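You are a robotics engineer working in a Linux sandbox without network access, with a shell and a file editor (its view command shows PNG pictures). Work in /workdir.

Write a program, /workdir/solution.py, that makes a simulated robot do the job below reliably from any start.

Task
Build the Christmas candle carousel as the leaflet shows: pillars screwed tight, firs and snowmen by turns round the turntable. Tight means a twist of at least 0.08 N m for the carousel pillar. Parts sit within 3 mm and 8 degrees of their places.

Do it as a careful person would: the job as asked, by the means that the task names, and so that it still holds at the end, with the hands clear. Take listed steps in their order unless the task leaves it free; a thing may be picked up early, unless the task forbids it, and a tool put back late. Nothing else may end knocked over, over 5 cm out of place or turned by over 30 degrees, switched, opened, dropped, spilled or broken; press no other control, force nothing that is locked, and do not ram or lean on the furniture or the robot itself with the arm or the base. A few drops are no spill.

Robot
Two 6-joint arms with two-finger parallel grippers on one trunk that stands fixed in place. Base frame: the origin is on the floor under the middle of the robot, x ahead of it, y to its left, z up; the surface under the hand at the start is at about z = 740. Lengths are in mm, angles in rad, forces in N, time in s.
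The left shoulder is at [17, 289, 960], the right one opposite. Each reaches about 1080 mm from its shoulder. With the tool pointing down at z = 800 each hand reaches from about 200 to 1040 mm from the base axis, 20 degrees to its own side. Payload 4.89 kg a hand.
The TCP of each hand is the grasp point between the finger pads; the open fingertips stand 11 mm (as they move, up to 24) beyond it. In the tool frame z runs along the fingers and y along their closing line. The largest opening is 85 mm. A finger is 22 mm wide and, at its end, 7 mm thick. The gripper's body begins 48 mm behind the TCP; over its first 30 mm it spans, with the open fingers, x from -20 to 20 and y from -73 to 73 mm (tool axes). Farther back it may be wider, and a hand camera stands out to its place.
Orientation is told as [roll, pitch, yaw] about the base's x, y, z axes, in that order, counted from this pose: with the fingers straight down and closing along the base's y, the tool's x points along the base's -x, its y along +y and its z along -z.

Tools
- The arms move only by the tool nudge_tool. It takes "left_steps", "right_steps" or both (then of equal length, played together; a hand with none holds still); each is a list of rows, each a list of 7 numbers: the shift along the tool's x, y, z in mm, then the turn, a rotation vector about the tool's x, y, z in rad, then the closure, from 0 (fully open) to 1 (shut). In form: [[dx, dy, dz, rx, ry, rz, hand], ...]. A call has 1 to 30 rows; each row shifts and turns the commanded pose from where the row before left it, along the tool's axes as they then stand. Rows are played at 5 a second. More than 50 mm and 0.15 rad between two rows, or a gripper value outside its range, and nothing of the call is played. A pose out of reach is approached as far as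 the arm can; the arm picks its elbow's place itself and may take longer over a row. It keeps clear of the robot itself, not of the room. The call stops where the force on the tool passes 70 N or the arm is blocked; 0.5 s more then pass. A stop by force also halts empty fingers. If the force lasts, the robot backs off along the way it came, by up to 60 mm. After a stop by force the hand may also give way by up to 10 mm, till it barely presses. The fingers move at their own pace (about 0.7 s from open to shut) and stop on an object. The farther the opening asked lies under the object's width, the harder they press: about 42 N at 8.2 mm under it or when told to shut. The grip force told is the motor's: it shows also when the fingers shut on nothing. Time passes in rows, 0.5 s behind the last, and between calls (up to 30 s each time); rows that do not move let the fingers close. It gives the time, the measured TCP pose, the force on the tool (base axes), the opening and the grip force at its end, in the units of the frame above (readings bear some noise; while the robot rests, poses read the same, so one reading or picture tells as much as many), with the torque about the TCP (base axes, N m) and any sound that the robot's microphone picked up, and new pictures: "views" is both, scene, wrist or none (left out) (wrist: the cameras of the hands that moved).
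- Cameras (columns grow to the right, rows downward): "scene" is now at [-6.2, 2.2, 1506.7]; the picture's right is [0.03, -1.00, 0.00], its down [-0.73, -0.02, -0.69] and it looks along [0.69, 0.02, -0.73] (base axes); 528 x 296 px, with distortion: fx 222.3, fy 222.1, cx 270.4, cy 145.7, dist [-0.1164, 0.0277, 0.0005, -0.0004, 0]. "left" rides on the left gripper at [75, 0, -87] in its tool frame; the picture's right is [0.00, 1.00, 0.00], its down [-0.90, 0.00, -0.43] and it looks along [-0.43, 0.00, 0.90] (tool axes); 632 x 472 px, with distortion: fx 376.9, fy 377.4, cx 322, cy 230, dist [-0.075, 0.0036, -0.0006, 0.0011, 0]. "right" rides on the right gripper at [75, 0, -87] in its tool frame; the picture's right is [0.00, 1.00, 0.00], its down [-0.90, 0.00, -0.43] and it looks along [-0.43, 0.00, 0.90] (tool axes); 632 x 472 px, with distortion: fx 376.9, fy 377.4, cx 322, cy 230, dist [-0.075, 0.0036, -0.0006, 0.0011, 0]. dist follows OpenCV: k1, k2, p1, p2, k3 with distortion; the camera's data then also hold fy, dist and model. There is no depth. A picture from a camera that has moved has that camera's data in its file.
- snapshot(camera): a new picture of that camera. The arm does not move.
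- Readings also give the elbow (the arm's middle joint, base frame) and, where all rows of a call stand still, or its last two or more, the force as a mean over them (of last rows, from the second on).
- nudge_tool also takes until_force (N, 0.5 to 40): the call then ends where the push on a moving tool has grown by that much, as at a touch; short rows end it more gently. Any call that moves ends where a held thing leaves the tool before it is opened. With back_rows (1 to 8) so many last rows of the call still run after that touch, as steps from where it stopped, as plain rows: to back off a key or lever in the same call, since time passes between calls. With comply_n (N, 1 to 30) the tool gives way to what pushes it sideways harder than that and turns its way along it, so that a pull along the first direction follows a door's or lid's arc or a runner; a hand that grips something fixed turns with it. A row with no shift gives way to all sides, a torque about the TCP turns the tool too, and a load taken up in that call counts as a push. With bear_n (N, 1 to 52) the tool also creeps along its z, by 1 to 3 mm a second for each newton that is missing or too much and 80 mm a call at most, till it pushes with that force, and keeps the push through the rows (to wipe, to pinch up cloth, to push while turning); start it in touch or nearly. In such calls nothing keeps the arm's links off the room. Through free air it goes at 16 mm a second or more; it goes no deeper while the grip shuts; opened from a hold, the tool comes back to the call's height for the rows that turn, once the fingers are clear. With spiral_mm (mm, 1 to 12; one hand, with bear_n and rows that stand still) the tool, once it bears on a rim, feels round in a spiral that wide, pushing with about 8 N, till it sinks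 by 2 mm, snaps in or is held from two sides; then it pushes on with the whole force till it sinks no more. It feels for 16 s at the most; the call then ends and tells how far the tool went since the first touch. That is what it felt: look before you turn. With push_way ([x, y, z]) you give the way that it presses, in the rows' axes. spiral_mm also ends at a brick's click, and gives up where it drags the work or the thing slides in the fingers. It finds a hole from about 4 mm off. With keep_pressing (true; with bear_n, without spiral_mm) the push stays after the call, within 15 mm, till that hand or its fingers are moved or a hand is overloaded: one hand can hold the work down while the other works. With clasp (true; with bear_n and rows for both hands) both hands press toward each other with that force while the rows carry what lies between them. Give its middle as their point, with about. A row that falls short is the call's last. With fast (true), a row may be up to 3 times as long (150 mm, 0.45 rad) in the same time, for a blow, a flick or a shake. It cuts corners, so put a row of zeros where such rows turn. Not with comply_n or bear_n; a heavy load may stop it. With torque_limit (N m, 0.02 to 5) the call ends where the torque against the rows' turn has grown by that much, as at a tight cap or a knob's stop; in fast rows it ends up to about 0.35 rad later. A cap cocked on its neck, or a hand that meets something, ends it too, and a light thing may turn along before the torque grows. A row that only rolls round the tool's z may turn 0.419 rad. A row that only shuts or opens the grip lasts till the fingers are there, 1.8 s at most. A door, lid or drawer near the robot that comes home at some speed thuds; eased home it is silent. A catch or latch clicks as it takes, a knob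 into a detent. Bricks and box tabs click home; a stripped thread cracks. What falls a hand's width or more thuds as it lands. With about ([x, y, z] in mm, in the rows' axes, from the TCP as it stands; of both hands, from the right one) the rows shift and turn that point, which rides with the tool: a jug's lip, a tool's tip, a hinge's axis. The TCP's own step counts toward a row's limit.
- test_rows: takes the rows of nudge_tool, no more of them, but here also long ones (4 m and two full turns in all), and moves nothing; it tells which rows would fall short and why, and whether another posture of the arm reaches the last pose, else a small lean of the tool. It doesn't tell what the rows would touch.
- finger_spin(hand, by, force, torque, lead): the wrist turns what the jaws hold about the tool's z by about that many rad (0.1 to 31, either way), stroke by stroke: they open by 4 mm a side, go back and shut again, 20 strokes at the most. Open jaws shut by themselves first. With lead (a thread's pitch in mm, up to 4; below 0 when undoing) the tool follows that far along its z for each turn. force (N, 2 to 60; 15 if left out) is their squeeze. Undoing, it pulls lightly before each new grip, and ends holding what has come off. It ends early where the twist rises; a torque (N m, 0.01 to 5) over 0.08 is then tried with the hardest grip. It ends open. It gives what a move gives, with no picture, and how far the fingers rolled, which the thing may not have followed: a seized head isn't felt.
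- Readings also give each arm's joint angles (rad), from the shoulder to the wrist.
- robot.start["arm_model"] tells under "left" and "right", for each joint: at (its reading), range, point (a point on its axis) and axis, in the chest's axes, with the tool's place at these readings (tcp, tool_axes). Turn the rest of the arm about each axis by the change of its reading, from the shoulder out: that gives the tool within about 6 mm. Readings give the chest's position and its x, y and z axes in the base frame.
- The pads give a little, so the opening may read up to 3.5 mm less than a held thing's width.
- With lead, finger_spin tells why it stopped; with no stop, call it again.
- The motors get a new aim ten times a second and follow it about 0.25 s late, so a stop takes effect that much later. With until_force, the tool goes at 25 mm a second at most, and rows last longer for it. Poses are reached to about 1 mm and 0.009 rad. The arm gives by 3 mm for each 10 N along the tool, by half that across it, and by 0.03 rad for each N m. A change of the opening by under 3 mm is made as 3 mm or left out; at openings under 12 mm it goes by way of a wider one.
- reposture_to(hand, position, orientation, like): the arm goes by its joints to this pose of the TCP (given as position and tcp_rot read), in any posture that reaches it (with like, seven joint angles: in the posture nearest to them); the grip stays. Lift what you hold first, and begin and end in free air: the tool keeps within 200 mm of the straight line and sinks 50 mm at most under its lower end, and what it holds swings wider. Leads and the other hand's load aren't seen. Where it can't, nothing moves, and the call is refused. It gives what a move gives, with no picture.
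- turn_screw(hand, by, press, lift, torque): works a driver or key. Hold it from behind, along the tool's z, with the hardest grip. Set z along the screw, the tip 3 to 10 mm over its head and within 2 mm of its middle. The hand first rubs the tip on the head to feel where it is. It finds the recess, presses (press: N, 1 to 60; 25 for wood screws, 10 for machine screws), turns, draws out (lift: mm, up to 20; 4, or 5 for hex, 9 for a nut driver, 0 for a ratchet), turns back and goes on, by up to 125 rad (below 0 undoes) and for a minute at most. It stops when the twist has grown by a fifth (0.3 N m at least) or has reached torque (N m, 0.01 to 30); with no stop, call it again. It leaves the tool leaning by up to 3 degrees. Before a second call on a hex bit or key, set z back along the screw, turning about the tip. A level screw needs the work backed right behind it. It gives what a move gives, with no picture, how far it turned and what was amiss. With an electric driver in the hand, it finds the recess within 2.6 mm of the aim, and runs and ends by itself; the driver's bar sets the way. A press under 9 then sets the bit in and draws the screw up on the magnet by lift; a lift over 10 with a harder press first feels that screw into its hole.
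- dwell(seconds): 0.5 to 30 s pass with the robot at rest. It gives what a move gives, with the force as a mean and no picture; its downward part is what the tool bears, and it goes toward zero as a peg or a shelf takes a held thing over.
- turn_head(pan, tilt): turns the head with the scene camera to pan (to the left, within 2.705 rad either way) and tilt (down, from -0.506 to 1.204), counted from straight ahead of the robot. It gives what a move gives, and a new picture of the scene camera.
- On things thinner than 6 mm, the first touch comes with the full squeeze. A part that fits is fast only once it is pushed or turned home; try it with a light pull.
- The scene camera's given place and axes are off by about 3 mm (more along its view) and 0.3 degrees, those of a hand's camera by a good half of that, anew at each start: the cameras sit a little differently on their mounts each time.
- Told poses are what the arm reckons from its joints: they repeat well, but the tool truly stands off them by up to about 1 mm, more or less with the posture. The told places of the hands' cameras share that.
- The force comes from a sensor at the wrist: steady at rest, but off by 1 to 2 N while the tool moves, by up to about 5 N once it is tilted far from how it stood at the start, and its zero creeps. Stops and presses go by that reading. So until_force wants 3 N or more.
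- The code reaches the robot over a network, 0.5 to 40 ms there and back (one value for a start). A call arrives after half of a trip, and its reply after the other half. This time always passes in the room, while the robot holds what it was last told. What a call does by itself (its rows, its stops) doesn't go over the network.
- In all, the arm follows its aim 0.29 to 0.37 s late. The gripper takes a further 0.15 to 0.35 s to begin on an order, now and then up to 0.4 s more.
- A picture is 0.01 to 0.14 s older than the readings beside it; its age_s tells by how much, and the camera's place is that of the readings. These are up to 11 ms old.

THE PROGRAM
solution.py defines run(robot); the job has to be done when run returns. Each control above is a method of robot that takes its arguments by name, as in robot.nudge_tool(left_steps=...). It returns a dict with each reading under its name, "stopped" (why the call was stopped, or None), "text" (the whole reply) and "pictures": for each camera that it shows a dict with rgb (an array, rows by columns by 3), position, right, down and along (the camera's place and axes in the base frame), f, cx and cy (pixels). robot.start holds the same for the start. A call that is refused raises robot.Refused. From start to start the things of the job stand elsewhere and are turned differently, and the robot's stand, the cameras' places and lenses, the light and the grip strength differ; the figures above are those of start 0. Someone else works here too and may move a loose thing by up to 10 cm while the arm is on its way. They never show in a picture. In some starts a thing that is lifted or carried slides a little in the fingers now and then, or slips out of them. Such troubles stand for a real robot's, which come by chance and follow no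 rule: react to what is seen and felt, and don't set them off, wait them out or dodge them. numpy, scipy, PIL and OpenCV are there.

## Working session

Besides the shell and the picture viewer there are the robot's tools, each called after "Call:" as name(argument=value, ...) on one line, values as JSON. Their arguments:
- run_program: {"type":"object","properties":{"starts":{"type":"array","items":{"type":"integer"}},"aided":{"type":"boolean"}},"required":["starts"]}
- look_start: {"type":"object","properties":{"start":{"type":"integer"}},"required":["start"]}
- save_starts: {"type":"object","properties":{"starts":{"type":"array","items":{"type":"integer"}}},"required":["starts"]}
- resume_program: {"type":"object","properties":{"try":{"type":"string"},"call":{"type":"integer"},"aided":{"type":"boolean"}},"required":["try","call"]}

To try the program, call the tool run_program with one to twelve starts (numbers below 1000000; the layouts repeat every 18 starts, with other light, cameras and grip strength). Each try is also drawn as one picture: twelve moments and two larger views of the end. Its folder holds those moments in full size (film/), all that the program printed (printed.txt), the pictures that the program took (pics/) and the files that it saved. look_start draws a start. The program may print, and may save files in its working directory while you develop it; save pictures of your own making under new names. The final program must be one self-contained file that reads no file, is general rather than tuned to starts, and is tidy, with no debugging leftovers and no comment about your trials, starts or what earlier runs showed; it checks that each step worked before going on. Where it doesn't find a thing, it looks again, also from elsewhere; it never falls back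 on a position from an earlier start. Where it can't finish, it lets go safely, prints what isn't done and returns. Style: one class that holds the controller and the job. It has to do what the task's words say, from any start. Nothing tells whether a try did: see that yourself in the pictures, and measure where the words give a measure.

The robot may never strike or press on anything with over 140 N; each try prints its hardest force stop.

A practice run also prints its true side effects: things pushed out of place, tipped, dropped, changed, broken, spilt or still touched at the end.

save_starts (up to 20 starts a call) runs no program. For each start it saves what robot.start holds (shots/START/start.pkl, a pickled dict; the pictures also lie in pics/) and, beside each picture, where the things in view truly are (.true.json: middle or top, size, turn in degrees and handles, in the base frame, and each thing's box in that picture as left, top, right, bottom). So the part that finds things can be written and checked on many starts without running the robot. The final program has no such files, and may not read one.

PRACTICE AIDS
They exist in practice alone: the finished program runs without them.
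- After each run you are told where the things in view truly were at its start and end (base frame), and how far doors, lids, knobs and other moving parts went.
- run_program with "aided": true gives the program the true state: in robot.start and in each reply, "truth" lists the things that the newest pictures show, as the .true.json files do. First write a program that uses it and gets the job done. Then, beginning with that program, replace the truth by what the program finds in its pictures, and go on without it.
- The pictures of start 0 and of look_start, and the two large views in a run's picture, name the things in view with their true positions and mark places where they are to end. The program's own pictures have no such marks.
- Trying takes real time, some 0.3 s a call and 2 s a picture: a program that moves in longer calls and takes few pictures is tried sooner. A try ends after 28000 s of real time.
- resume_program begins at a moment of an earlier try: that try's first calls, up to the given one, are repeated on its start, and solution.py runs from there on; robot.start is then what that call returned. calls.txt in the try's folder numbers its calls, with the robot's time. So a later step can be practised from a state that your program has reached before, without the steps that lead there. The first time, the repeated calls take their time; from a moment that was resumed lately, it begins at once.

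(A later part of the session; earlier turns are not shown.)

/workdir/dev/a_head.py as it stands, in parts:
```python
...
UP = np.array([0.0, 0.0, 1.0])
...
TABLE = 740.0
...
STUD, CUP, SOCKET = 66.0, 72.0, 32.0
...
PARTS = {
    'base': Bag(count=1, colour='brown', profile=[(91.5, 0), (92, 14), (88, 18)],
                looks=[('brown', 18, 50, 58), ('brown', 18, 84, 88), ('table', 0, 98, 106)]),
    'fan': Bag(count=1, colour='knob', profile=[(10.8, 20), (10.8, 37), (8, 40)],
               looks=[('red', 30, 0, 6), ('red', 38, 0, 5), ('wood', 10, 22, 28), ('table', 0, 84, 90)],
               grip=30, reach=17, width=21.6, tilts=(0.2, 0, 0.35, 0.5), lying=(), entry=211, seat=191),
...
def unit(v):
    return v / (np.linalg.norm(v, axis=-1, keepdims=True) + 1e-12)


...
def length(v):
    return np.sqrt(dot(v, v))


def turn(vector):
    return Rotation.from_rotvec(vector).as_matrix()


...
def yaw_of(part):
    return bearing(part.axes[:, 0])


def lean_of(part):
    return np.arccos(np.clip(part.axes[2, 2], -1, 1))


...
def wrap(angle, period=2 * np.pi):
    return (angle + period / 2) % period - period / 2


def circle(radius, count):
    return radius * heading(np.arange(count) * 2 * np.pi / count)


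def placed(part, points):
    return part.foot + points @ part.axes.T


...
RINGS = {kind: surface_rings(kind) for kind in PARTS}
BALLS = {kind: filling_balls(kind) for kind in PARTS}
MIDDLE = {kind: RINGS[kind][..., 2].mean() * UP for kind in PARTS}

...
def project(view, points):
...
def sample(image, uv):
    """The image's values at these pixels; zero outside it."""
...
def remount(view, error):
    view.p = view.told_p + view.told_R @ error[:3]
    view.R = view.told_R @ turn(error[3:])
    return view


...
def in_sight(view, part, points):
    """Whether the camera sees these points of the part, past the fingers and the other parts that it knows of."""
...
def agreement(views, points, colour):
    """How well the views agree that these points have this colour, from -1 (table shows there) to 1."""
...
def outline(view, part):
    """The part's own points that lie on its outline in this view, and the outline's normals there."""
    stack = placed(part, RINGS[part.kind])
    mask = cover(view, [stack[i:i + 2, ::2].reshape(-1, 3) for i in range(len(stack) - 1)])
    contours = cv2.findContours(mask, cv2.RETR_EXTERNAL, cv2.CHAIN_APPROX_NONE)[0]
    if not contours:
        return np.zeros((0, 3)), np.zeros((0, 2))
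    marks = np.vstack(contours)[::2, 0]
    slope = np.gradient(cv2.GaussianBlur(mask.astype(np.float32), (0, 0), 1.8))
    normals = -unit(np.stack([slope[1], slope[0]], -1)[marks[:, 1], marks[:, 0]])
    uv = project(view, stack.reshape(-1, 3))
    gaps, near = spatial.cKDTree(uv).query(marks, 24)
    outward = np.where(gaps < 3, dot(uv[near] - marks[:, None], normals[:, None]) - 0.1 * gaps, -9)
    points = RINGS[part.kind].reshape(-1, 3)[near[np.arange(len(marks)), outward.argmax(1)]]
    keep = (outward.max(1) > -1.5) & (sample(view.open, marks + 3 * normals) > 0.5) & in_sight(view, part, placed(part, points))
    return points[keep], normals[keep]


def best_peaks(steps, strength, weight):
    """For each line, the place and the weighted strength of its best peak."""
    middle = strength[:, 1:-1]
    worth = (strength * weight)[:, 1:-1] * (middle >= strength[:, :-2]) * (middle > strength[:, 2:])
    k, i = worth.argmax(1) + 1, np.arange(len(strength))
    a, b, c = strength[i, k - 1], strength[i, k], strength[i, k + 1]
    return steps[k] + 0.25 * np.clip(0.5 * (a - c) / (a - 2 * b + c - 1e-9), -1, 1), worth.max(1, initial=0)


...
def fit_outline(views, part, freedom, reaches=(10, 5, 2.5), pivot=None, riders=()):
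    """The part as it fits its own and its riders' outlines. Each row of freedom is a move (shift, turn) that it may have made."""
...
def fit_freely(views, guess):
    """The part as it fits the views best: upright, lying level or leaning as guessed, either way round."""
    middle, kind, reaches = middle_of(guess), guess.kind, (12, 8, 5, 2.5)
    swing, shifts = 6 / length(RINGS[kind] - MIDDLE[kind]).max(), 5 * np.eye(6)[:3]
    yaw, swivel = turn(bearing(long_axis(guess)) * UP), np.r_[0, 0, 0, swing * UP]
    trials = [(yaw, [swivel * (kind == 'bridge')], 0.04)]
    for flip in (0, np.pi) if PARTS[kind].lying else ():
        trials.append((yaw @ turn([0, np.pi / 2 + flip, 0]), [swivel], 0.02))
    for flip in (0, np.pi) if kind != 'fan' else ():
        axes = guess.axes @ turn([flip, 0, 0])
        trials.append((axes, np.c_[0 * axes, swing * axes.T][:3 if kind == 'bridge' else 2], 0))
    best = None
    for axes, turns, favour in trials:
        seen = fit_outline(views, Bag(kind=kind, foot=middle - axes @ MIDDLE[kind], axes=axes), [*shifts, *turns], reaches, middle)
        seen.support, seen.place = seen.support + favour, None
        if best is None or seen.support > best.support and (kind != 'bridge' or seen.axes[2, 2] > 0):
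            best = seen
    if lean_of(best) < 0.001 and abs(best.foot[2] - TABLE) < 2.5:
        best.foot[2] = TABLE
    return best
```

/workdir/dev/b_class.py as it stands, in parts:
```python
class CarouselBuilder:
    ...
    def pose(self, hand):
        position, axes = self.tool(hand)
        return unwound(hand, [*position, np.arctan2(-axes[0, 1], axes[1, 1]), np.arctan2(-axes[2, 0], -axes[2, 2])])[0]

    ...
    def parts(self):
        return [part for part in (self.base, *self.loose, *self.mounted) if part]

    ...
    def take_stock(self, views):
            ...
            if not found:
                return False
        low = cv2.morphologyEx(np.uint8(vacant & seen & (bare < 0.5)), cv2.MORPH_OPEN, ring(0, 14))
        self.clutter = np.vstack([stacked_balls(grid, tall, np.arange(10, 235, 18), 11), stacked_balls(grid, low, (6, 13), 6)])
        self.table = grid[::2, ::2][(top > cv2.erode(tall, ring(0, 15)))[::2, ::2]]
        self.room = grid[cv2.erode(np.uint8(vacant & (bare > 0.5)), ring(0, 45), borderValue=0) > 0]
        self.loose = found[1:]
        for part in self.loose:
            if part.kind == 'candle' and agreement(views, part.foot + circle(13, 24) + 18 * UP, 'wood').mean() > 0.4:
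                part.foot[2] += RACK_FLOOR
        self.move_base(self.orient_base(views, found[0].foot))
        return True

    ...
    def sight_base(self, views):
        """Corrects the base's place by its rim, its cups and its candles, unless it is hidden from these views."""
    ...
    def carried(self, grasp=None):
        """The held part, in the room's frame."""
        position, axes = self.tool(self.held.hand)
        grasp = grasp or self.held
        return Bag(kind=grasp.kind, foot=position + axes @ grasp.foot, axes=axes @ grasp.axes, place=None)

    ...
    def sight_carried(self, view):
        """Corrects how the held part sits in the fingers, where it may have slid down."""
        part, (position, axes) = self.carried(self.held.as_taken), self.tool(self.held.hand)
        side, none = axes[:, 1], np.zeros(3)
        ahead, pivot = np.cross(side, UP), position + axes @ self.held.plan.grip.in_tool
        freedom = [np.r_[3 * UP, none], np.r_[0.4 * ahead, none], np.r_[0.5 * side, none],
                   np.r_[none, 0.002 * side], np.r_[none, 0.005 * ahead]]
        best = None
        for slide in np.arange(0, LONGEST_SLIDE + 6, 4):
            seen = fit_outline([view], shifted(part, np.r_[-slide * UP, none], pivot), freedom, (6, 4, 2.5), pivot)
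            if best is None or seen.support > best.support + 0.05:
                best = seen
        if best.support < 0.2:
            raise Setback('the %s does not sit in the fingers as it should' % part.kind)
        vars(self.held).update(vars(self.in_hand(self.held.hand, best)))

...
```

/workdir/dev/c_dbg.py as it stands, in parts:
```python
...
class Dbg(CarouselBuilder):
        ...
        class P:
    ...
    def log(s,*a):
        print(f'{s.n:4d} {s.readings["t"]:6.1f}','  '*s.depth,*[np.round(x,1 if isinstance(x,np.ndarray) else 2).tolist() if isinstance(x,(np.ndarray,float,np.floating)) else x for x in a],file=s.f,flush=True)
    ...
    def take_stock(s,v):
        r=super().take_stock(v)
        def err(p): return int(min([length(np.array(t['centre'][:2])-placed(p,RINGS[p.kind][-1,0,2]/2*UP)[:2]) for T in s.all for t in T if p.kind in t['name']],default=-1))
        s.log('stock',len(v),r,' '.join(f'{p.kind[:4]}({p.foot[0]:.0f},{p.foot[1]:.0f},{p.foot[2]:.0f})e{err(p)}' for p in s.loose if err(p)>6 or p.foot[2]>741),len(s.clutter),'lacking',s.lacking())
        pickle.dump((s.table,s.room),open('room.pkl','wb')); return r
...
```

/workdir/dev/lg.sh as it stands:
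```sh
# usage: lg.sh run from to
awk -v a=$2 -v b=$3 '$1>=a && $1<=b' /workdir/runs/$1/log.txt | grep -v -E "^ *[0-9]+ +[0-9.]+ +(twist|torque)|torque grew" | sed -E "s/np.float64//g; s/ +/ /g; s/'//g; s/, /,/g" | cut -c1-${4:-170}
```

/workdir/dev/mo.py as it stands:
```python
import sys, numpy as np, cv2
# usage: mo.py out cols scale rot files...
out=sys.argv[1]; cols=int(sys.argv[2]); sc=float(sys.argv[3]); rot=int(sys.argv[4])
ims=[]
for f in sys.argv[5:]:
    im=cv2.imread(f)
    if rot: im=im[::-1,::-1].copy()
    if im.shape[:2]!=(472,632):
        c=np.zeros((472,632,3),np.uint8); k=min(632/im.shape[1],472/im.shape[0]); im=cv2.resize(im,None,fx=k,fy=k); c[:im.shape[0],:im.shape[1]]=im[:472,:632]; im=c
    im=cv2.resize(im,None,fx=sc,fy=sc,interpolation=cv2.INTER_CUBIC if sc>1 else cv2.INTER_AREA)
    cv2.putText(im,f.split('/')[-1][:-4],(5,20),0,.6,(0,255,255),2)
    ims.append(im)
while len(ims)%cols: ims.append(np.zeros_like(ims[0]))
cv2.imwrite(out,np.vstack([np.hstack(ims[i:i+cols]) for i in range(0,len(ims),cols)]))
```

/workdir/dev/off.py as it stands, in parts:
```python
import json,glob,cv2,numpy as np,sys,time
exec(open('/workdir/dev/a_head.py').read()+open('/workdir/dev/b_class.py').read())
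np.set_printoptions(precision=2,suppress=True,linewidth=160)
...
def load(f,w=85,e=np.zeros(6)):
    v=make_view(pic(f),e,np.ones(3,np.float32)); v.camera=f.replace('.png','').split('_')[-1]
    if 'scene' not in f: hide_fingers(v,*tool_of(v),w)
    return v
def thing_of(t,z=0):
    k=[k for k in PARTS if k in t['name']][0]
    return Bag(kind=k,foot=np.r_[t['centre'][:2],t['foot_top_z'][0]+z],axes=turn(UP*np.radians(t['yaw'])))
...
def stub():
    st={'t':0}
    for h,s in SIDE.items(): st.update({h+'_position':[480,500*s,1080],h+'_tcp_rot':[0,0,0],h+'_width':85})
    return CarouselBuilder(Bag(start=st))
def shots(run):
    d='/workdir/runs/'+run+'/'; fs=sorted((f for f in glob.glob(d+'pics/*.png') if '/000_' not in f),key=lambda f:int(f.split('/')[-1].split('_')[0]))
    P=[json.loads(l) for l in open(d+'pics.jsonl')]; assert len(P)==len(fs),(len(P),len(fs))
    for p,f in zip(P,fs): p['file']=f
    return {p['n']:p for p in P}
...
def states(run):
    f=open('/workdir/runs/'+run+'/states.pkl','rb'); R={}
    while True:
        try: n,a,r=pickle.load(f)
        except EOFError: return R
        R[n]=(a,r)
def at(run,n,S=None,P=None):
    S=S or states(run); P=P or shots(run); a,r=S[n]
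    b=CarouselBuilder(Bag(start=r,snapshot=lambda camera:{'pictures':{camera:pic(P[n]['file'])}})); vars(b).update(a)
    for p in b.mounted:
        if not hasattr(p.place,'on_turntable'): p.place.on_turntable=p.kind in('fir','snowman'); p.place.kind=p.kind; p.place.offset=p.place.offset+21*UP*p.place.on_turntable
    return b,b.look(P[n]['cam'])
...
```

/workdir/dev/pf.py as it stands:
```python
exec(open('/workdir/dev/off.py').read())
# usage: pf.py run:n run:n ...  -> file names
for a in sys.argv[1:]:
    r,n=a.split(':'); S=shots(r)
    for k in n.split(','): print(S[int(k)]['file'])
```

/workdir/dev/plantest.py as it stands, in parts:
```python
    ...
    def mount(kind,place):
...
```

```bash
cd /workdir; sh dev/lg.sh 017_start44 376 404 200; echo; sh dev/lg.sh 017_start56 358 402 200; echo;  sh dev/lg.sh 017_start56 484 512 200
```

```text
 376 727.0 base [877.9,-56.0,739.8] 160.52 moved [-0.1,0.1,-0.0] -0.0 {out: 0.85,no: 292,cup: 0.99,nc: 103}
 376 727.0 STEP fill candle
 376 727.0 plan candle [657.5,-220.0,740.0] (left,0.6,42,0,10.2,[-0.92,0.6,-1.44,0.6]) 0.97
 380 740.2 sight candle [663.7,-222.5,740.0] moved [6.2,-2.5,0.0] {out: 0.44,no: 145} true d[-4.7,4.5,4.2] z744.0 tilt0 yaw67.0
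 382 744.4 settle 0 [0.5,0.0,0.9]
 385 747.2 held candle d [-0.4,-0.1,-0.5] w 15.6 {out: 0.47,no: 133} true d[-4.0,4.8,5.2] z782.0 tilt0 yaw67.0
 387 756.3 held candle d [-0.3,0.1,-0.4] w 15.6 {out: 0.52,no: 131} true d[-1.2,6.6,4.9] z800.0 tilt0 yaw37.0
 387 756.3 base [878.6,-55.2,740.0] 160.53 moved [0.7,0.8,0.2] 0.0 {out: 0.48,no: 185,cup: 0.58,nc: 111}
 389 759.4 settle 1 [-0.5,-0.3,-0.4]
 390 762.8 sink candle 26.73 seat 18 entry 31
 391 765.0 push candle 26.75 [0.1,-0.1,0.0]
 392 765.0 !! [the left tool went since the first touch: [-0.6,-1.4,0.0]] candle from [663.7,-222.5,740.0] at [942.4,-17.3,818.1]
 392 781.8 feel candle 26.69 [-0.5,-1.1,-0.1]
 394 782.8 held candle d [-0.4,0.2,-9.4] w 15.6 {out: 0.43,no: 124} true d[-0.7,5.8,13.9] z783.0 tilt0 yaw37.0
 394 782.8 base [878.3,-54.9,740.0] 160.4 moved [-0.3,0.3,0.1] -0.12 {out: 0.46,no: 201,cup: 0.75,nc: 80}
 397 786.5 settle 2 [-0.9,0.3,-0.6]
 398 791.6 sink candle 17.52 seat 18 entry 31
 401 794.2 base [878.2,-55.3,740.0] 158.73 moved [-0.1,-0.3,0.0] -1.67 {out: 0.43,no: 333,cup: 0.45,nc: 102}
 401 794.2 in_place candle True {out: 0.39,no: 148} true d[-1.1,10.3,13.2] z771.0 tilt0 yaw37.0
 401 794.2 STEP fill candle
 401 794.2 plan candle [650.0,-300.0,740.0] (right,0.2,42,0,20.9,[1.18,0.2,1.31,0.2]) 0.53

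 359 709.2 sight candle [567.5,-263.1,740.0] moved [2.5,-0.6,0.0] {out: 0.88,no: 107} true d[-0.5,0.1,0.2] z740.0 tilt0 yaw-154.0
 361 713.2 settle 0 [-0.5,0.5,0.6]
 364 716.6 held candle d [-0.1,-0.1,-0.0] w 15.9 {out: 0.7,no: 89} true d[-0.3,0.8,0.5] z778.0 tilt1 yaw-154.0
 366 722.3 held candle d [-0.8,0.3,0.1] w 15.9 {out: 0.78,no: 86} true d[-0.2,-0.0,-0.4] z795.0 tilt0 yaw-101.0
 366 722.3 base [779.8,54.5,739.9] 172.45 moved [1.1,1.5,-0.1] 0.17 {out: 0.8,no: 294,cup: 0.82,nc: 66}
 369 726.6 settle 2 [-0.1,-0.5,0.1]
 370 731.5 sink candle 18.19 seat 18 entry 31
 373 734.3 base [780.6,54.8,739.9] 171.95 moved [0.8,0.3,0.0] -0.5 {out: 0.79,no: 404,cup: 0.7,nc: 60}
 373 734.3 STEP fill bridge
 373 734.3 plan bridge [515.0,47.5,740.0] (left,0,7,30,21.0,[-1.51,0.0,-0.14,0.0]) 0.66
 377 745.9 sight bridge [515.0,45.5,740.0] moved [0.0,-2.0,0.0] {out: 0.89,no: 320} true d[2.0,3.5,0.0] z740.0 tilt0 yaw-85.0
 379 750.9 settle 0 [-0.3,0.4,-0.1]
 382 753.9 held bridge d [-1.4,0.9,-1.1] w 24.1 {out: 0.84,no: 194} true d[2.6,2.6,1.2] z778.0 tilt1 yaw-84.0
 384 759.5 held bridge d [-0.6,-1.5,0.1] w 24.1 {out: 0.62,no: 240} true d[-1.2,3.2,0.3] z977.0 tilt1 yaw-8.0
 384 759.5 base [778.8,53.0,739.9] 172.04 moved [-1.8,-1.8,0.0] 0.09 {out: 0.8,no: 350,cup: 0.63,nc: 108}
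 385 761.9 settle 0 [-0.0,0.5,0.8]
 386 764.4 sink bridge 211.11 seat 143.5 entry 211
 387 766.6 push bridge 211.05 [0.5,-0.2,-0.1]
 388 766.6 !! [the left tool went since the first touch: [-0.6,0.4,0.0]] bridge from [515.0,45.5,740.0] at [749.9,58.2,975.9]
 388 783.4 feel bridge 210.99 [-0.8,0.4,-0.1]
 390 784.5 held bridge d [-0.4,-1.4,-0.4] w 24.1 {out: 0.67,no: 220} true d[-1.6,2.8,0.3] z958.0 tilt0 yaw-7.0
 390 784.5 base [778.8,53.0,739.9] 172.25 moved [0.0,-0.0,-0.0] 0.21 {out: 0.78,no: 338,cup: 0.72,nc: 121}
 391 786.6 settle 0 [0.3,-0.2,-0.1]
 392 789.2 sink bridge 210.53 seat 143.5 entry 211
 393 791.4 push bridge 210.48 [0.1,-0.2,-0.1]
 394 791.4 !! [the left tool went since the first touch: [-0.5,1.0,-0.1]] bridge from [515.0,45.5,740.0] at [749.5,59.2,976.0]
 394 808.2 feel bridge 210.52 [-0.3,0.9,0.0]
 396 809.4 held bridge d [-0.2,-1.1,-0.4] w 24.1 {out: 0.61,no: 187} true d[-1.0,2.5,0.8] z958.0 tilt0 yaw-8.0
 396 809.4 base [779.2,52.8,739.9] 171.96 moved [0.4,-0.1,0.0] -0.29 {out: 0.81,no: 329,cup: 0.69,nc: 115}
 397 811.5 settle 0 [-0.0,0.4,-0.4]
 398 814.6 sink bridge 210.49 seat 143.5 entry 211
 399 816.8 push bridge 210.56 [-0.4,-0.3,0.1]
 400 816.8 !! [the left tool went since the first touch: [-1.5,0.7,0.1]] bridge from [515.0,45.5,740.0] at [748.5,58.1,975.7]
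 400 833.6 feel bridge 210.4 [-1.6,0.8,-0.2]
 401 834.6 SETBACK the bridge does not go into its place
 401 834.6 STEP free_hands 

 484 1031.0 stock 8 True 1167 lacking []
 484 1031.0 STEP inspect 
 491 1048.9 base [779.1,52.9,740.0] 172.2 moved [1.1,0.4,0.0] -2.03 {out: 0.68,no: 1286,cup: 0.54,nc: 298}
 491 1048.9 STEP fill bridge
 491 1048.9 plan bridge [550.0,40.0,740.0] (left,0,7,30,20.5,[0.0,0.0,-0.14,0.0]) 0.41
 494 1057.1 sight bridge [552.3,40.7,740.0] moved [2.3,0.7,0.0] {out: 0.9,no: 320} true d[-0.3,1.3,0.0] z740.0 tilt0 yaw180.0
 496 1062.1 settle 0 [0.1,-0.3,-0.4]
 499 1065.1 held bridge d [-1.2,-1.1,-0.7] w 24.1 {out: 0.85,no: 190} true d[0.8,2.3,0.6] z778.0 tilt1 yaw-180.0
 501 1070.3 held bridge d [-1.2,-1.1,-0.4] w 24.1 {out: 0.69,no: 194} true d[0.7,1.9,0.3] z975.0 tilt1 yaw173.0
 501 1070.3 base [778.9,53.2,740.0] 172.08 moved [-0.2,0.3,0.0] -0.12 {out: 0.79,no: 351,cup: 0.62,nc: 111}
 502 1072.6 settle 0 [-0.3,-0.3,0.3]
 506 1085.5 sink bridge 143.16 seat 143.5 entry 211
 509 1087.8 base [778.8,53.1,740.0] 172.27 moved [-0.1,-0.1,-0.0] 0.19 {out: 0.84,no: 338,cup: 0.75,nc: 59}
 509 1087.8 STEP fill finial
 509 1087.8 plan finial [592.5,-12.5,740.0] (left,0.2,14,0,19.2,[-0.52,0.2,-0.13,0.2]) 0.89
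 512 1093.3 sight finial [593.7,-13.6,740.0] moved [1.2,-1.1,0.0] {out: 0.88,no: 72} true d[1.3,1.6,-0.4] z740.0 tilt0 yaw-86.0
```

```bash
cd /workdir; cat > dev/rel.py <<'EOF'
# relative line-up error at each sink, and its outcome
exec(open('/workdir/dev/off.py').read())
import re
R={}
for d in sys.argv[1:]:
    run=d.rstrip('/').split('/')[-1]; P={}
    for l in open(d+'/pics.jsonl'): p=json.loads(l); P[p['n']]=p
    held=base=None; cur=None
    for l in open(d+'/log.txt'):
        m=re.match(r' *(\d+) +\S+ +held (\w+) .*true d(\[.*?\])',l)
        if m: held=(int(m[1]),m[2],np.array(eval(m[3])))
        m=re.match(r' *(\d+) +\S+ +base (\[.*?\])',l)
        if m and int(m[1]) in P:
            T=[t for t in P[int(m[1])]['truth'] or [] if 'base' in t['name']]
            base=np.array(T[0]['centre'][:2])-np.array(eval(m[2]))[:2] if T else None
        m=re.match(r' *(\d+) +\S+ +settle \d (\[.*?\])',l)
        if m: st=np.array(eval(m[2]))
        m=re.match(r' *(\d+) +\S+ +sink (\w+) (\S+) seat (\S+)',l)
        if m and held and base is not None:
            cur=[run[-2:],(held[2][:2]-base-st[:2]).round(1).tolist(),round(float(m[3])-float(m[4]),1)]; R.setdefault(m[2],[]).append(cur)
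        m=re.match(r' *(\d+) +\S+ +(push|feel) (\w+) (\S+)',l)
        if m and cur: cur.append(m[2][0]+'%.0f'%(float(m[4])-PARTS[m[3]].seat))
for k,v in R.items():
    e=np.array([c[1] for c in v]); ok=np.array([c[2]<2 for c in v])
    print(k,len(v),'first-go',ok.sum(),'mean',e.mean(0).round(1),'sd',e.std(0).round(1),'ok errs max',np.sort(length(e[ok]))[-4:].round(1))
    print('    ',*[f"{c[0]}:{length(np.array(c[1])):.1f}>{c[2]}{''.join(c[3:])}" for c in v if c[2]>=2])
EOF
python3 dev/rel.py runs/017_start* runs/015_start*
```

```text
pillar 42 first-go 42 mean [ 0.1 -0.1] sd [0.5 0.6] ok errs max [1.3 1.4 1.4 1.4]
    
turntable 20 first-go 20 mean [ 0.2 -0.1] sd [0.5 0.6] ok errs max [1.2 1.4 1.4 1.5]
    
snowman 42 first-go 40 mean [-0.4 -0.5] sd [0.5 0.6] ok errs max [1.6 1.6 1.7 2. ]
     23:0.2>3.2f-2 24:1.2>2.4
fir 42 first-go 31 mean [-0.3 -0.4] sd [0.8 0.7] ok errs max [1.5 1.5 1.5 1.8]
     44:0.9>4.9p-0 47:1.6>2.9p0 51:1.2>2.6p-1 t0:0.7>2.5f-2 19:1.7>2.4 21:1.9>3.0f-2 24:1.5>3.0f-2 29:2.5>2.6f-2 29:1.5>4.3f-1 30:1.3>2.3 30:1.6>2.1
candle 78 first-go 47 mean [-0.3  0. ] sd [1.2 2.1] ok errs max [1.5 1.9 2.3 6.6]
     44:7.8>8.7p9f9 44:3.4>8.4p8f-4 45:1.2>9.1p9f-2 45:0.9>9.9p10f-1 46:1.0>10.6p10f0 47:2.4>10.3p-1 48:3.4>10.4p10f-2 48:0.5>11.0p1 51:6.8>8.7p9f-4 51:1.7>10.2p10f-1 56:1.6>11.7p1 56:4.4>7.7p8f-5 57:1.8>13.0p6f2 t0:5.1>4.7f-8 t0:1.3>10.1f-1 19:3.8>7.2f-6 21:0.9>11.4f1 21:0.5>11.2f0 23:3.7>9.0f-3 23:2.4>9.1f-3 24:4.8>7.4f-5 24:0.4>12.2f1 24:2.3>8.0f-4 25:2.5>10.4f-2 25:3.0>9.4f-4 26:6.5>9.0f-4 26:4.4>8.3f-5 28:2.8>10.2f-1 30:1.4>10.5f0 30:4.8>5.2f-7 30:1.0>11.2f0
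bridge 28 first-go 15 mean [-1.  -0.1] sd [1.3 0.9] ok errs max [1.4 1.5 1.7 1.7]
     47:0.2>2.3p2 49:3.3>67.4p67f67 49:3.3>67.1p67f67 49:3.0>67.3p67f67 51:0.6>21.8p15f-1 56:2.5>67.6p68f67 56:3.3>67.0p67f67 56:1.8>67.0p67f67 56:3.0>66.7p67f67 56:2.3>67.0p67f67 56:3.1>66.8p67f67 19:2.4>66.8f67 19:1.6>21.6f-2
finial 36 first-go 25 mean [-0.1  0. ] sd [0.5 0.7] ok errs max [1.2 1.4 1.4 1.5]
     44:0.9>10.3p8f-0 46:0.4>9.3p7f-1 47:0.9>9.8p6f-0 48:0.9>10.7p8f0 49:0.4>10.5p1 50:0.4>10.0p4 56:0.5>8.4p-1 t0:0.8>12.2f3f2 23:1.6>8.7f-1 24:0.8>8.7f-1 25:1.2>8.4f-1
fan 16 first-go 16 mean [-0.1 -0.2] sd [0.7 0.6] ok errs max [1.1 1.3 1.3 1.4]
    
```

```bash
cd /workdir; python3 dev/mo.py /tmp/a.png 2 1.0 1 $(python3 dev/pf.py 017_start56:377,384,390 017_start51:525)
```

```text
(no output)
```

View /tmp/a.png

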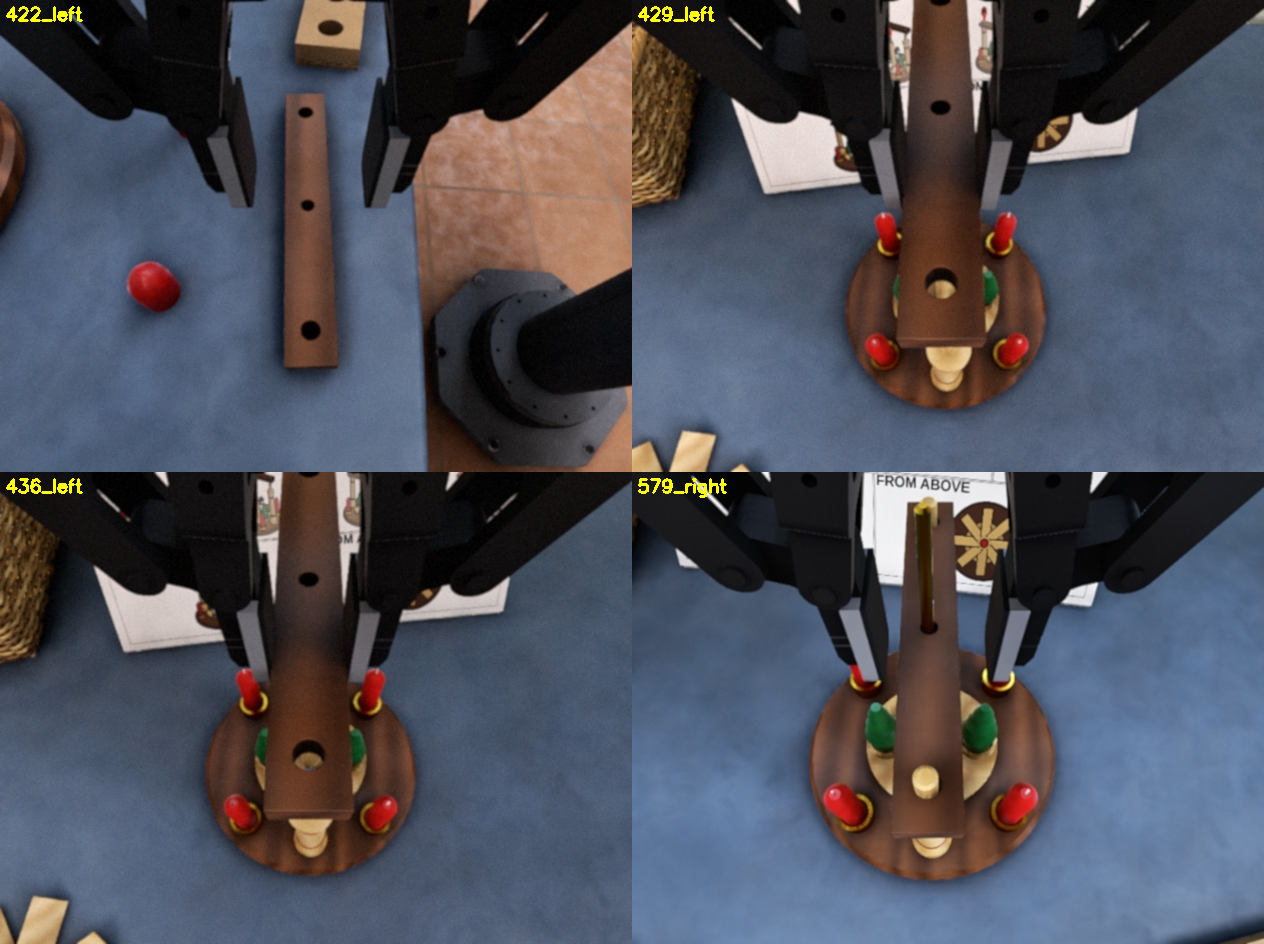

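```bash
cd /workdir; grep -h "sight candle" runs/017_start*/log.txt runs/015_start*/log.txt | grep "tilt0" | sed -E "s/np.float64//g; s/ +/ /g; s/'//g; s/, /,/g" | awk '{print $5,$8,$9,$(NF-3),$(NF-2)}' | sed -E 's/\[[0-9.-]+,[0-9.-]+,([0-9.]+)\]/\1/' | python3 -c "
import sys,re
rows=[l.split() for l in sys.stdin]
from collections import defaultdict
D=defaultdict(list)
for r in rows: D[(r[0],r[-1])].append(r[2].split(',')[0]+r[3])
for k,v in D.items(): print(k,len(v),*v[:24])
"
cat > dev/racktest.py <<'EOF'
exec(open('/workdir/dev/off.py').read())
for d in sys.argv[1:]:
    run=d.rstrip('/').split('/')[-1]; S=states(run); P=shots(run); ns=list(P)
    b=at(run,ns[16],S,P)[0]
    k=[n for n in ns[:15] if P[n]['cam']!='scene'][:14]
    V=[remount(at(run,n,S,P)[1],b.mount[P[n]['cam']]) for n in k]
    c=stub(); c.front=b.front; c.take_stock(V); out=[]
    T=[t for n in k for t in P[n]['truth'] if 'candle' in t['name']]
    for v in V: v.parts=c.parts()
    for p in c.loose:
        if p.kind=='candle':
            t=min(T,key=lambda t:length(np.array(t['centre'][:2])-p.foot[:2]))
            a=agreement(V,np.r_[p.foot[:2],TABLE]+circle(13,24)+18*UP,'wood').mean()
            a2=agreement(V,np.r_[p.foot[:2],TABLE]+circle(12,24)+8*UP,'table').mean()
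            t0=time.time(); q=Bag(kind='candle',foot=np.r_[p.foot[:2],742.],axes=np.eye(3)); r=fit_outline(V,q,np.diag([3,3,3,0,0,0])[:3],(6,4,2.5))
            out.append('%d: w%.2f z%.1f s%.2f'%(t['foot_top_z'][0]-740,a,r.foot[2]-740,r.support))
    print(run,' | '.join(out),'%.1fs'%(time.time()-t0))
EOF
python3 dev/racktest.py runs/017_start{44,48,51,56,45} runs/016_start{36,37,42} runs/015_start{19,26,24,30}
```

```text
('740.0', 'z744.0') 11 0.44d[-4.7,4.5,4.2] 0.62d[-0.1,-3.7,4.2] 0.6d[-1.5,-3.9,4.2] 0.62d[-1.6,5.4,4.2] 0.61d[-1.8,3.8,4.2] 0.67}d[1.8,5.0,4.2] 0.55}d[-0.4,4.5,4.2] 0.59}d[-2.4,-3.8,4.2] 0.43}d[-3.5,4.8,4.2] 0.66}d[-1.1,-5.4,4.2] 0.67}d[0.1,-3.3,4.2]
('740.0', 'z740.0') 73 0.79d[-0.1,-0.1,0.2] 0.88d[0.9,-0.1,0.2] 0.82d[-1.1,3.2,0.2] 0.84d[-1.1,0.7,0.2] 0.83d[-1.0,1.1,0.2] 0.87d[-0.3,0.7,0.2] 0.85d[-1.3,1.0,0.2] 0.86d[-0.8,1.6,0.2] 0.76d[0.2,0.8,0.2] 0.85d[-0.0,1.7,0.2] 0.87d[0.1,0.4,0.2] 0.85d[-0.7,1.0,0.2] 0.89d[-0.8,0.5,0.2] 0.83d[-0.8,2.1,0.2] 0.85d[-0.9,1.5,0.2] 0.87d[-0.9,0.1,0.2] 0.86d[-0.1,-0.0,0.2] 0.87d[-0.2,-0.1,0.2] 0.84d[-1.1,0.5,0.2] 0.88d[-1.5,-0.2,0.2] 0.77d[-1.9,-0.1,0.2] 0.83d[-1.3,-0.9,0.2] 0.86d[-0.1,-0.1,0.2] 0.83d[0.4,1.2,0.2]
017_start44 4: w0.00 z3.8 s0.58 | 0: w-0.48 z0.8 s0.89 | 0: w-0.54 z-0.3 s0.88 | 4: w0.00 z4.2 s0.60 0.3s
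017_start48 0: w-0.49 z0.3 s0.74 | 0: w-0.49 z0.6 s0.88 | 4: w0.00 z3.5 s0.60 | 0: w-0.55 z1.1 s0.85 0.3s
017_start51 0: w-0.49 z1.5 s0.84 | 4: w0.03 z3.4 s0.61 | 0: w-0.48 z0.9 s0.87 | 0: w-0.53 z-0.1 s0.89 0.3s
017_start56 0: w-0.31 z-0.1 s0.57 | 0: w-0.29 z0.8 s0.66 | 0: w-0.47 z1.3 s0.72 | 4: w0.02 z5.0 s0.63 0.4s
017_start45 0: w-0.48 z1.6 s0.90 | 0: w-0.51 z1.6 s0.94 | 0: w-0.47 z1.6 s0.89 | 0: w-0.48 z0.9 s0.88 0.3s
016_start36 0: w-0.44 z0.2 s0.85 | 0: w-0.51 z0.3 s0.87 | 4: w0.00 z3.9 s0.55 | 0: w-0.63 z0.5 s0.85 0.2s
016_start37 0: w-0.47 z1.5 s0.92 | 0: w-0.47 z1.0 s0.96 | 4: w0.00 z4.9 s0.66 | 0: w-0.55 z1.4 s0.88 0.4s
016_start42 0: w-0.48 z0.7 s0.78 | 4: w0.00 z4.2 s0.56 | 0: w-0.54 z1.0 s0.87 | 0: w-0.54 z0.9 s0.87 0.3s
015_start19 0: w-0.48 z1.1 s0.93 | 0: w-0.43 z1.2 s0.91 | 4: w0.03 z3.5 s0.67 | 0: w-0.48 z0.9 s0.85 0.3s
015_start26 4: w0.00 z3.5 s0.55 | 0: w-0.47 z0.0 s0.91 | 4: w0.00 z4.2 s0.57 | 0: w-0.55 z0.3 s0.89 0.2s
015_start24 0: w-0.50 z1.2 s0.83 | 4: w0.01 z4.4 s0.53 | 0: w-0.55 z1.3 s0.88 | 0: w-0.51 z1.3 s0.83 0.3s
015_start30 0: w-0.46 z0.9 s0.82 | 0: w-0.50 z0.8 s0.93 | 0: w-0.55 z2.7 s0.86 | 4: w0.00 z3.8 s0.56 0.3s
```

```bash
cd /workdir; sed -i "s/a2=agreement.*/a2=agreement(V,np.r_[p.foot[:2],TABLE]+circle(13,24)+18*UP,'brown').mean()/; s/t0=time.time(); q=Bag.*/t0=time.time()/; s/out.append(.*/out.append('%d: w%.2f b%.2f'%(t['foot_top_z'][0]-740,a,a2))/" dev/racktest.py; python3 dev/racktest.py runs/017_start{44,48,51,56,45,49,57} runs/016_start{36,37,42,38} runs/015_start{19,26,24,30}
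cat > /tmp/h.py <<'EOF'
exec(open('/workdir/dev/off.py').read())
# measure the bridge's holes and length from three close views
for run,n in (('017_start48',437),('016_start43',117),('017_start49',None)):
    S=states(run); P=shots(run)
    if n is None: n=[q for q in P if 'identify' in P[q]['whys'] and q>526][2]
    k=[q for q in P if q<=n][-3:]; V=[at(run,q,S,P)[1] for q in k]
    t=[t for t in P[k[-1]]['truth'] if 'bridge' in t['name']][0]; p=fit_outline(V,thing_of(t),np.diag([3,3,3,0,0,.03])[[0,1,2,5]],(6,4,2.5)); print(run,t,p.foot,p.support)
    ims=[]
    for v in V:
        x,y=np.meshgrid(np.arange(-95,95,.15),np.arange(-18,18,.15)); im=sample(v.rgb,project(v,placed(p,np.stack([x,y,12+0*x],-1)))); im=np.clip(im*1.6,0,255).astype(np.uint8)[...,::-1].copy()
        for cx,r in((-66,4.9),(0,3.5),(66,4.9)): cv2.circle(im,(int((cx+95)/.15),120),int(r/.15),(0,255,0),1)
        cv2.rectangle(im,(int(13/.15),40),(int(177/.15),200),(0,255,0),1); ims.append(im)
    cv2.imwrite('/tmp/h_%s.png'%run,np.vstack(ims))
EOF
python3 /tmp/h.py
```

```text
017_start44 4: w0.00 b0.49 | 0: w-0.48 b-0.45 | 0: w-0.54 b-0.53 | 4: w0.00 b0.46 0.0s
017_start48 0: w-0.49 b-0.47 | 0: w-0.49 b-0.46 | 4: w0.00 b0.38 | 0: w-0.55 b-0.54 0.0s
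017_start51 0: w-0.49 b-0.46 | 4: w0.03 b0.35 | 0: w-0.48 b-0.47 | 0: w-0.53 b-0.52 0.0s
017_start56 0: w-0.31 b-0.29 | 0: w-0.29 b-0.26 | 0: w-0.47 b-0.43 | 4: w0.02 b0.22 0.0s
017_start45 0: w-0.48 b-0.46 | 0: w-0.51 b-0.49 | 0: w-0.47 b-0.45 | 0: w-0.48 b-0.46 0.0s
017_start49 0: w-0.51 b-0.49 | 0: w-0.45 b-0.43 | 0: w-0.51 b-0.48 | 0: w-0.47 b-0.43 0.0s
017_start57 0: w-0.48 b-0.46 | 0: w-0.42 b-0.40 | 0: w-0.37 b-0.34 | 0: w-0.47 b-0.45 0.0s
016_start36 0: w-0.44 b-0.42 | 0: w-0.51 b-0.49 | 4: w0.00 b0.58 | 0: w-0.63 b-0.63 0.0s
016_start37 0: w-0.47 b-0.43 | 0: w-0.47 b-0.45 | 4: w0.00 b0.31 | 0: w-0.55 b-0.52 0.0s
016_start42 0: w-0.48 b-0.46 | 4: w0.00 b0.22 | 0: w-0.54 b-0.51 | 0: w-0.54 b-0.50 0.0s
016_start38 0: w-0.34 b-0.33 | 0: w-0.31 b-0.28 | 4: w0.04 b0.34 | 0: w-0.45 b-0.41 0.0s
015_start19 0: w-0.48 b-0.46 | 0: w-0.43 b-0.40 | 4: w0.03 b0.23 | 0: w-0.48 b-0.46 0.0s
015_start26 4: w0.00 b0.56 | 0: w-0.47 b-0.45 | 4: w0.00 b0.43 | 0: w-0.55 b-0.52 0.0s
015_start24 0: w-0.50 b-0.48 | 4: w0.01 b0.30 | 0: w-0.55 b-0.54 | 0: w-0.51 b-0.49 0.0s
015_start30 0: w-0.46 b-0.44 | 0: w-0.50 b-0.48 | 0: w-0.55 b-0.52 | 4: w0.00 b0.23 0.0s
017_start48 {'name': 'carousel bridge', 'centre': [628.0, -43.0, 746.0], 'size': [164.0, 24.0, 12.0], 'yaw': -125.0, 'tilt': 0, 'foot_top_z': [740.0, 752.0]} [627.76 -42.69 740.19] 0.9508196721311475
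016_start43 {'name': 'carousel bridge', 'centre': [525.0, -4.0, 746.0], 'size': [164.0, 24.0, 12.0], 'yaw': -91.0, 'tilt': 0, 'foot_top_z': [740.0, 752.0]} [524.83  -3.44 739.51] 0.9610591900311527
017_start49 {'name': 'carousel bridge', 'centre': [596.0, 104.0, 746.0], 'size': [164.0, 24.0, 12.0], 'yaw': -137.0, 'tilt': 0, 'foot_top_z': [740.0, 752.0]} [597.55 103.74 740.11] 0.9376899696048632
```

View /tmp/h_017_start48.png

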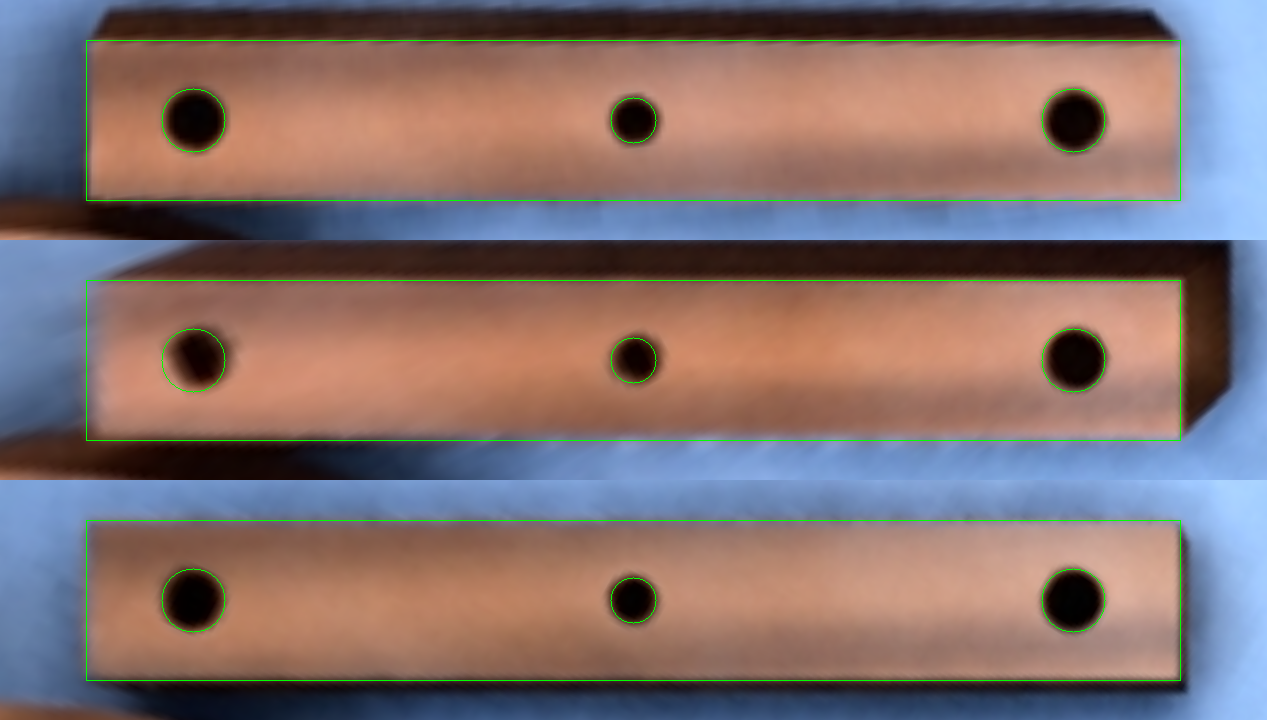

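```bash
cd /workdir; cat > dev/btest.py <<'EOF'
exec(open('/workdir/dev/off.py').read())
import os,copy
def cases(kind):
    f='/tmp/cases_%s.pkl'%kind
    if os.path.exists(f): return pickle.load(open(f,'rb'))
    C=[]
    for d in sorted(glob.glob('/workdir/runs/01[57]_start*')):
        run=d.split('/')[-1]; S=states(run); P=shots(run); last=-99; cnt=0
        for n,p in P.items():
            if p['held']==kind and (p['why']=='line_up') and hasattr(S[n][0]['held'],'plan'):
                cnt=cnt+1 if n-last<12 else 0; last=n
                if cnt<2: C.append((run,n,{n:S[n]},{n:p}))
    pickle.dump(C,open(f,'wb')); return C
if __name__=='__main__':
    kind=sys.argv[1]; E=[]
    for run,n,S,P in cases(kind):
        b,v=at(run,n,S,P); LASTS=[]
        b.sight_carried(v); b.sight_base([v]); c=b.carried(); T=P[n]['truth']
        mid=placed(c,RINGS[kind][-1,0,2]/2*UP)
        t=min([t for t in T if kind in t['name']],key=lambda t:length(np.array(t['centre'])-mid)); tb=[t for t in T if 'base' in t['name']][0]
        d=np.array(t['centre'])-mid; db=np.array(tb['centre'][:2])-b.base.foot[:2]; y=b.pose(b.held.hand)[3]
        R=turn(-y*UP)[:2,:2]; e=R@(d[:2]-db); E.append(np.r_[e,d[2]])
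        print(run[-2:],n,'rel',e.round(1),'held',(R@d[:2]).round(1),'dz %.1f'%d[2],'base',(R@db).round(1),'lean %.1f'%np.degrees(lean_of(c)),t['tilt'],'yaw %.1f'%np.degrees(wrap(np.radians(t['yaw']-tb['yaw'])-yaw_of(c)+yaw_of(b.base),np.pi)) if kind=='bridge' else '')
    E=np.array(E); print('mean',E.mean(0),'sd',E.std(0))
EOF
python3 dev/btest.py bridge
python3 - <<'EOF'
a=open('/workdir/dev/a_head.py').read()
a=a.replace('''MIDDLE = {kind''','''HOLES = np.array([circle(radius, 24) + [x, 0, 12] for x, radius in ((-STUD, 4.7), (0, 3.5), (STUD, 4.7))])
MIDDLE = {kind''')
old=a[a.index("    keep = (outward.max(1) > -1.5)"):a.index("def best_peaks")]
new='''    points, normals = points[outward.max(1) > -1.5], normals[outward.max(1) > -1.5]
    if part.kind == 'bridge':
        rims = project(view, placed(part, HOLES))
        points, normals = np.vstack([points, *HOLES]), np.vstack([normals, *unit(rims.mean(1, keepdims=True) - rims)])
    spots = placed(part, points)
    keep = (sample(view.open, project(view, spots) + 3 * normals) > 0.5) & in_sight(view, part, spots)
    return points[keep], normals[keep]


'''
a=a.replace(old,new)
open('/workdir/dev/a_head.py','w').write(a)
b=open('/workdir/dev/b_class.py').read()
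old=b[b.index("        freedom = [np.r_[3 * UP, none], np.r_[0.4"):b.index("        best = None\n        for slide")]
new='''        play = 5 if part.kind == 'bridge' else 1
        freedom = [np.r_[3 * UP, none], np.r_[0.4 * play * ahead, none], np.r_[0.5 * side, none],
                   np.r_[none, 0.002 * play * side], np.r_[none, 0.005 * ahead]]
'''
b=b.replace(old,new)
b=b.replace('''            if part.kind == 'candle' and agreement(views, part.foot + circle(13, 24) + 18 * UP, 'wood').mean() > 0.4:
''','''            collar = part.foot + circle(13, 24) + 18 * UP
            if part.kind == 'candle' and max(agreement(views, collar, colour).mean() for colour in ('brown', 'wood')) > 0.03:
''')
open('/workdir/dev/b_class.py','w').write(b)
EOF
python3 dev/btest.py bridge
```

```text
Traceback (most recent call last):
  File "/workdir/dev/btest.py", line 16, in <module>
    for run,n,S,P in cases(kind):
                     ~~~~~^^^^^^
  File "/workdir/dev/btest.py", line 8, in cases
    run=d.split('/')[-1]; S=states(run); P=shots(run); last=-99; cnt=0
                                           ~~~~~^^^^^
  File "<string>", line 39, in shots
AssertionError: (3, 5)
Traceback (most recent call last):
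  File "/workdir/dev/btest.py", line 16, in <module>
    for run,n,S,P in cases(kind):
                     ~~~~~^^^^^^
  File "/workdir/dev/btest.py", line 8, in cases
    run=d.split('/')[-1]; S=states(run); P=shots(run); last=-99; cnt=0
                                           ~~~~~^^^^^
  File "<string>", line 39, in shots
AssertionError: (3, 5)
```

```bash
cd /workdir; for d in runs/01[57]_start*; do echo -n "$(basename $d):$(wc -l < $d/pics.jsonl)/$(ls $d/pics/*.png | grep -v /000_ | wc -l) "; done; echo; df -h /workdir | tail -1; du -sh runs
sed -i "s#for d in sorted(glob.glob('/workdir/runs/01\[57\]_start\*')):#for d in sorted(glob.glob('/workdir/runs/017_start*')):#" dev/btest.py; python3 dev/btest.py bridge
```

```text
015_start0:124/124 015_start19:132/132 015_start21:113/113 015_start22:119/119 015_start23:122/122 015_start24:108/108 015_start25:97/97 015_start26:89/89 015_start28:57/57 015_start29:109/109 015_start30:97/97 015_start35:3/5 017_start44:208/208 017_start45:129/129 017_start46:108/108 017_start47:119/119 017_start48:132/132 017_start49:173/173 017_start50:108/108 017_start51:143/143 017_start52:156/156 017_start53:202/202 017_start56:135/135 017_start57:110/110 
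/dev/vda        252G  4.0G   78G   5% /
2.5G	runs
44 463 rel [-0.6 -1. ] held [0.1 0.1] dz 1.1 base [0.7 1. ] lean 0.3 0 yaw -0.8
44 465 rel [-1.  -0.6] held [-0.3  0.5] dz 0.8 base [0.8 1. ] lean 0.5 0 yaw -0.9
45 444 rel [-0.5  0.7] held [0.3 0.7] dz 0.5 base [ 0.7 -0. ] lean 0.3 0 yaw -0.7
46 404 rel [-0.3 -1.5] held [ 0.3 -0.4] dz -0.1 base [0.6 1.1] lean 0.4 0 yaw 0.0
47 452 rel [-0.4  0.3] held [-1.1  1.3] dz -6.2 base [-0.6  1.1] lean 0.5 6 yaw 0.6
48 447 rel [-0.4 -1.3] held [-1.  -1.2] dz -0.3 base [-0.6  0.1] lean 0.2 0 yaw -0.2
49 569 rel [-0.9 -0.9] held [-1.5 -0.4] dz 0.5 base [-0.6  0.4] lean 0.4 0 yaw -0.4
49 575 rel [-0.3 -1.2] held [-1.1 -0.9] dz 0.0 base [-0.8  0.3] lean 0.4 0 yaw -0.1
49 626 rel [-0.4 -1.1] held [-1.  -1.1] dz 0.1 base [-0.6  0.1] lean 0.1 0 yaw -0.0
50 407 rel [ 0.1 -0.7] held [ 0.5 -0.8] dz 0.5 base [ 0.4 -0.1] lean 0.2 0 yaw -0.2
51 514 rel [0.3 0.1] held [-0.1 -0.7] dz 0.3 base [-0.3 -0.8] lean 0.6 0 yaw 0.3
56 384 rel [-0.6  0.8] held [0.3 3. ] dz 0.6 base [0.9 2.2] lean 0.7 1 yaw -0.7
56 390 rel [-0.7  0.4] held [0.2 2.5] dz -0.1 base [0.9 2.2] lean 0.6 0 yaw 0.1
56 442 rel [-0.8 -0.5] held [0.  1.7] dz 1.4 base [0.8 2.2] lean 0.3 0 yaw -0.9
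56 448 rel [-0.4 -0.4] held [0.5 1.4] dz -0.1 base [1.  1.8] lean 0.3 0 yaw -0.4
56 501 rel [-0.3  0. ] held [0.5 2. ] dz 0.2 base [0.8 1.9] lean 0.3 1 yaw 0.0
57 422 rel [-0.4 -1.4] held [ 0.5 -0.6] dz 0.5 base [1.  0.8] lean 0.6 1 yaw -0.9
mean [-0.45 -0.48 -0.02] sd [0.31 0.73 1.62]
```

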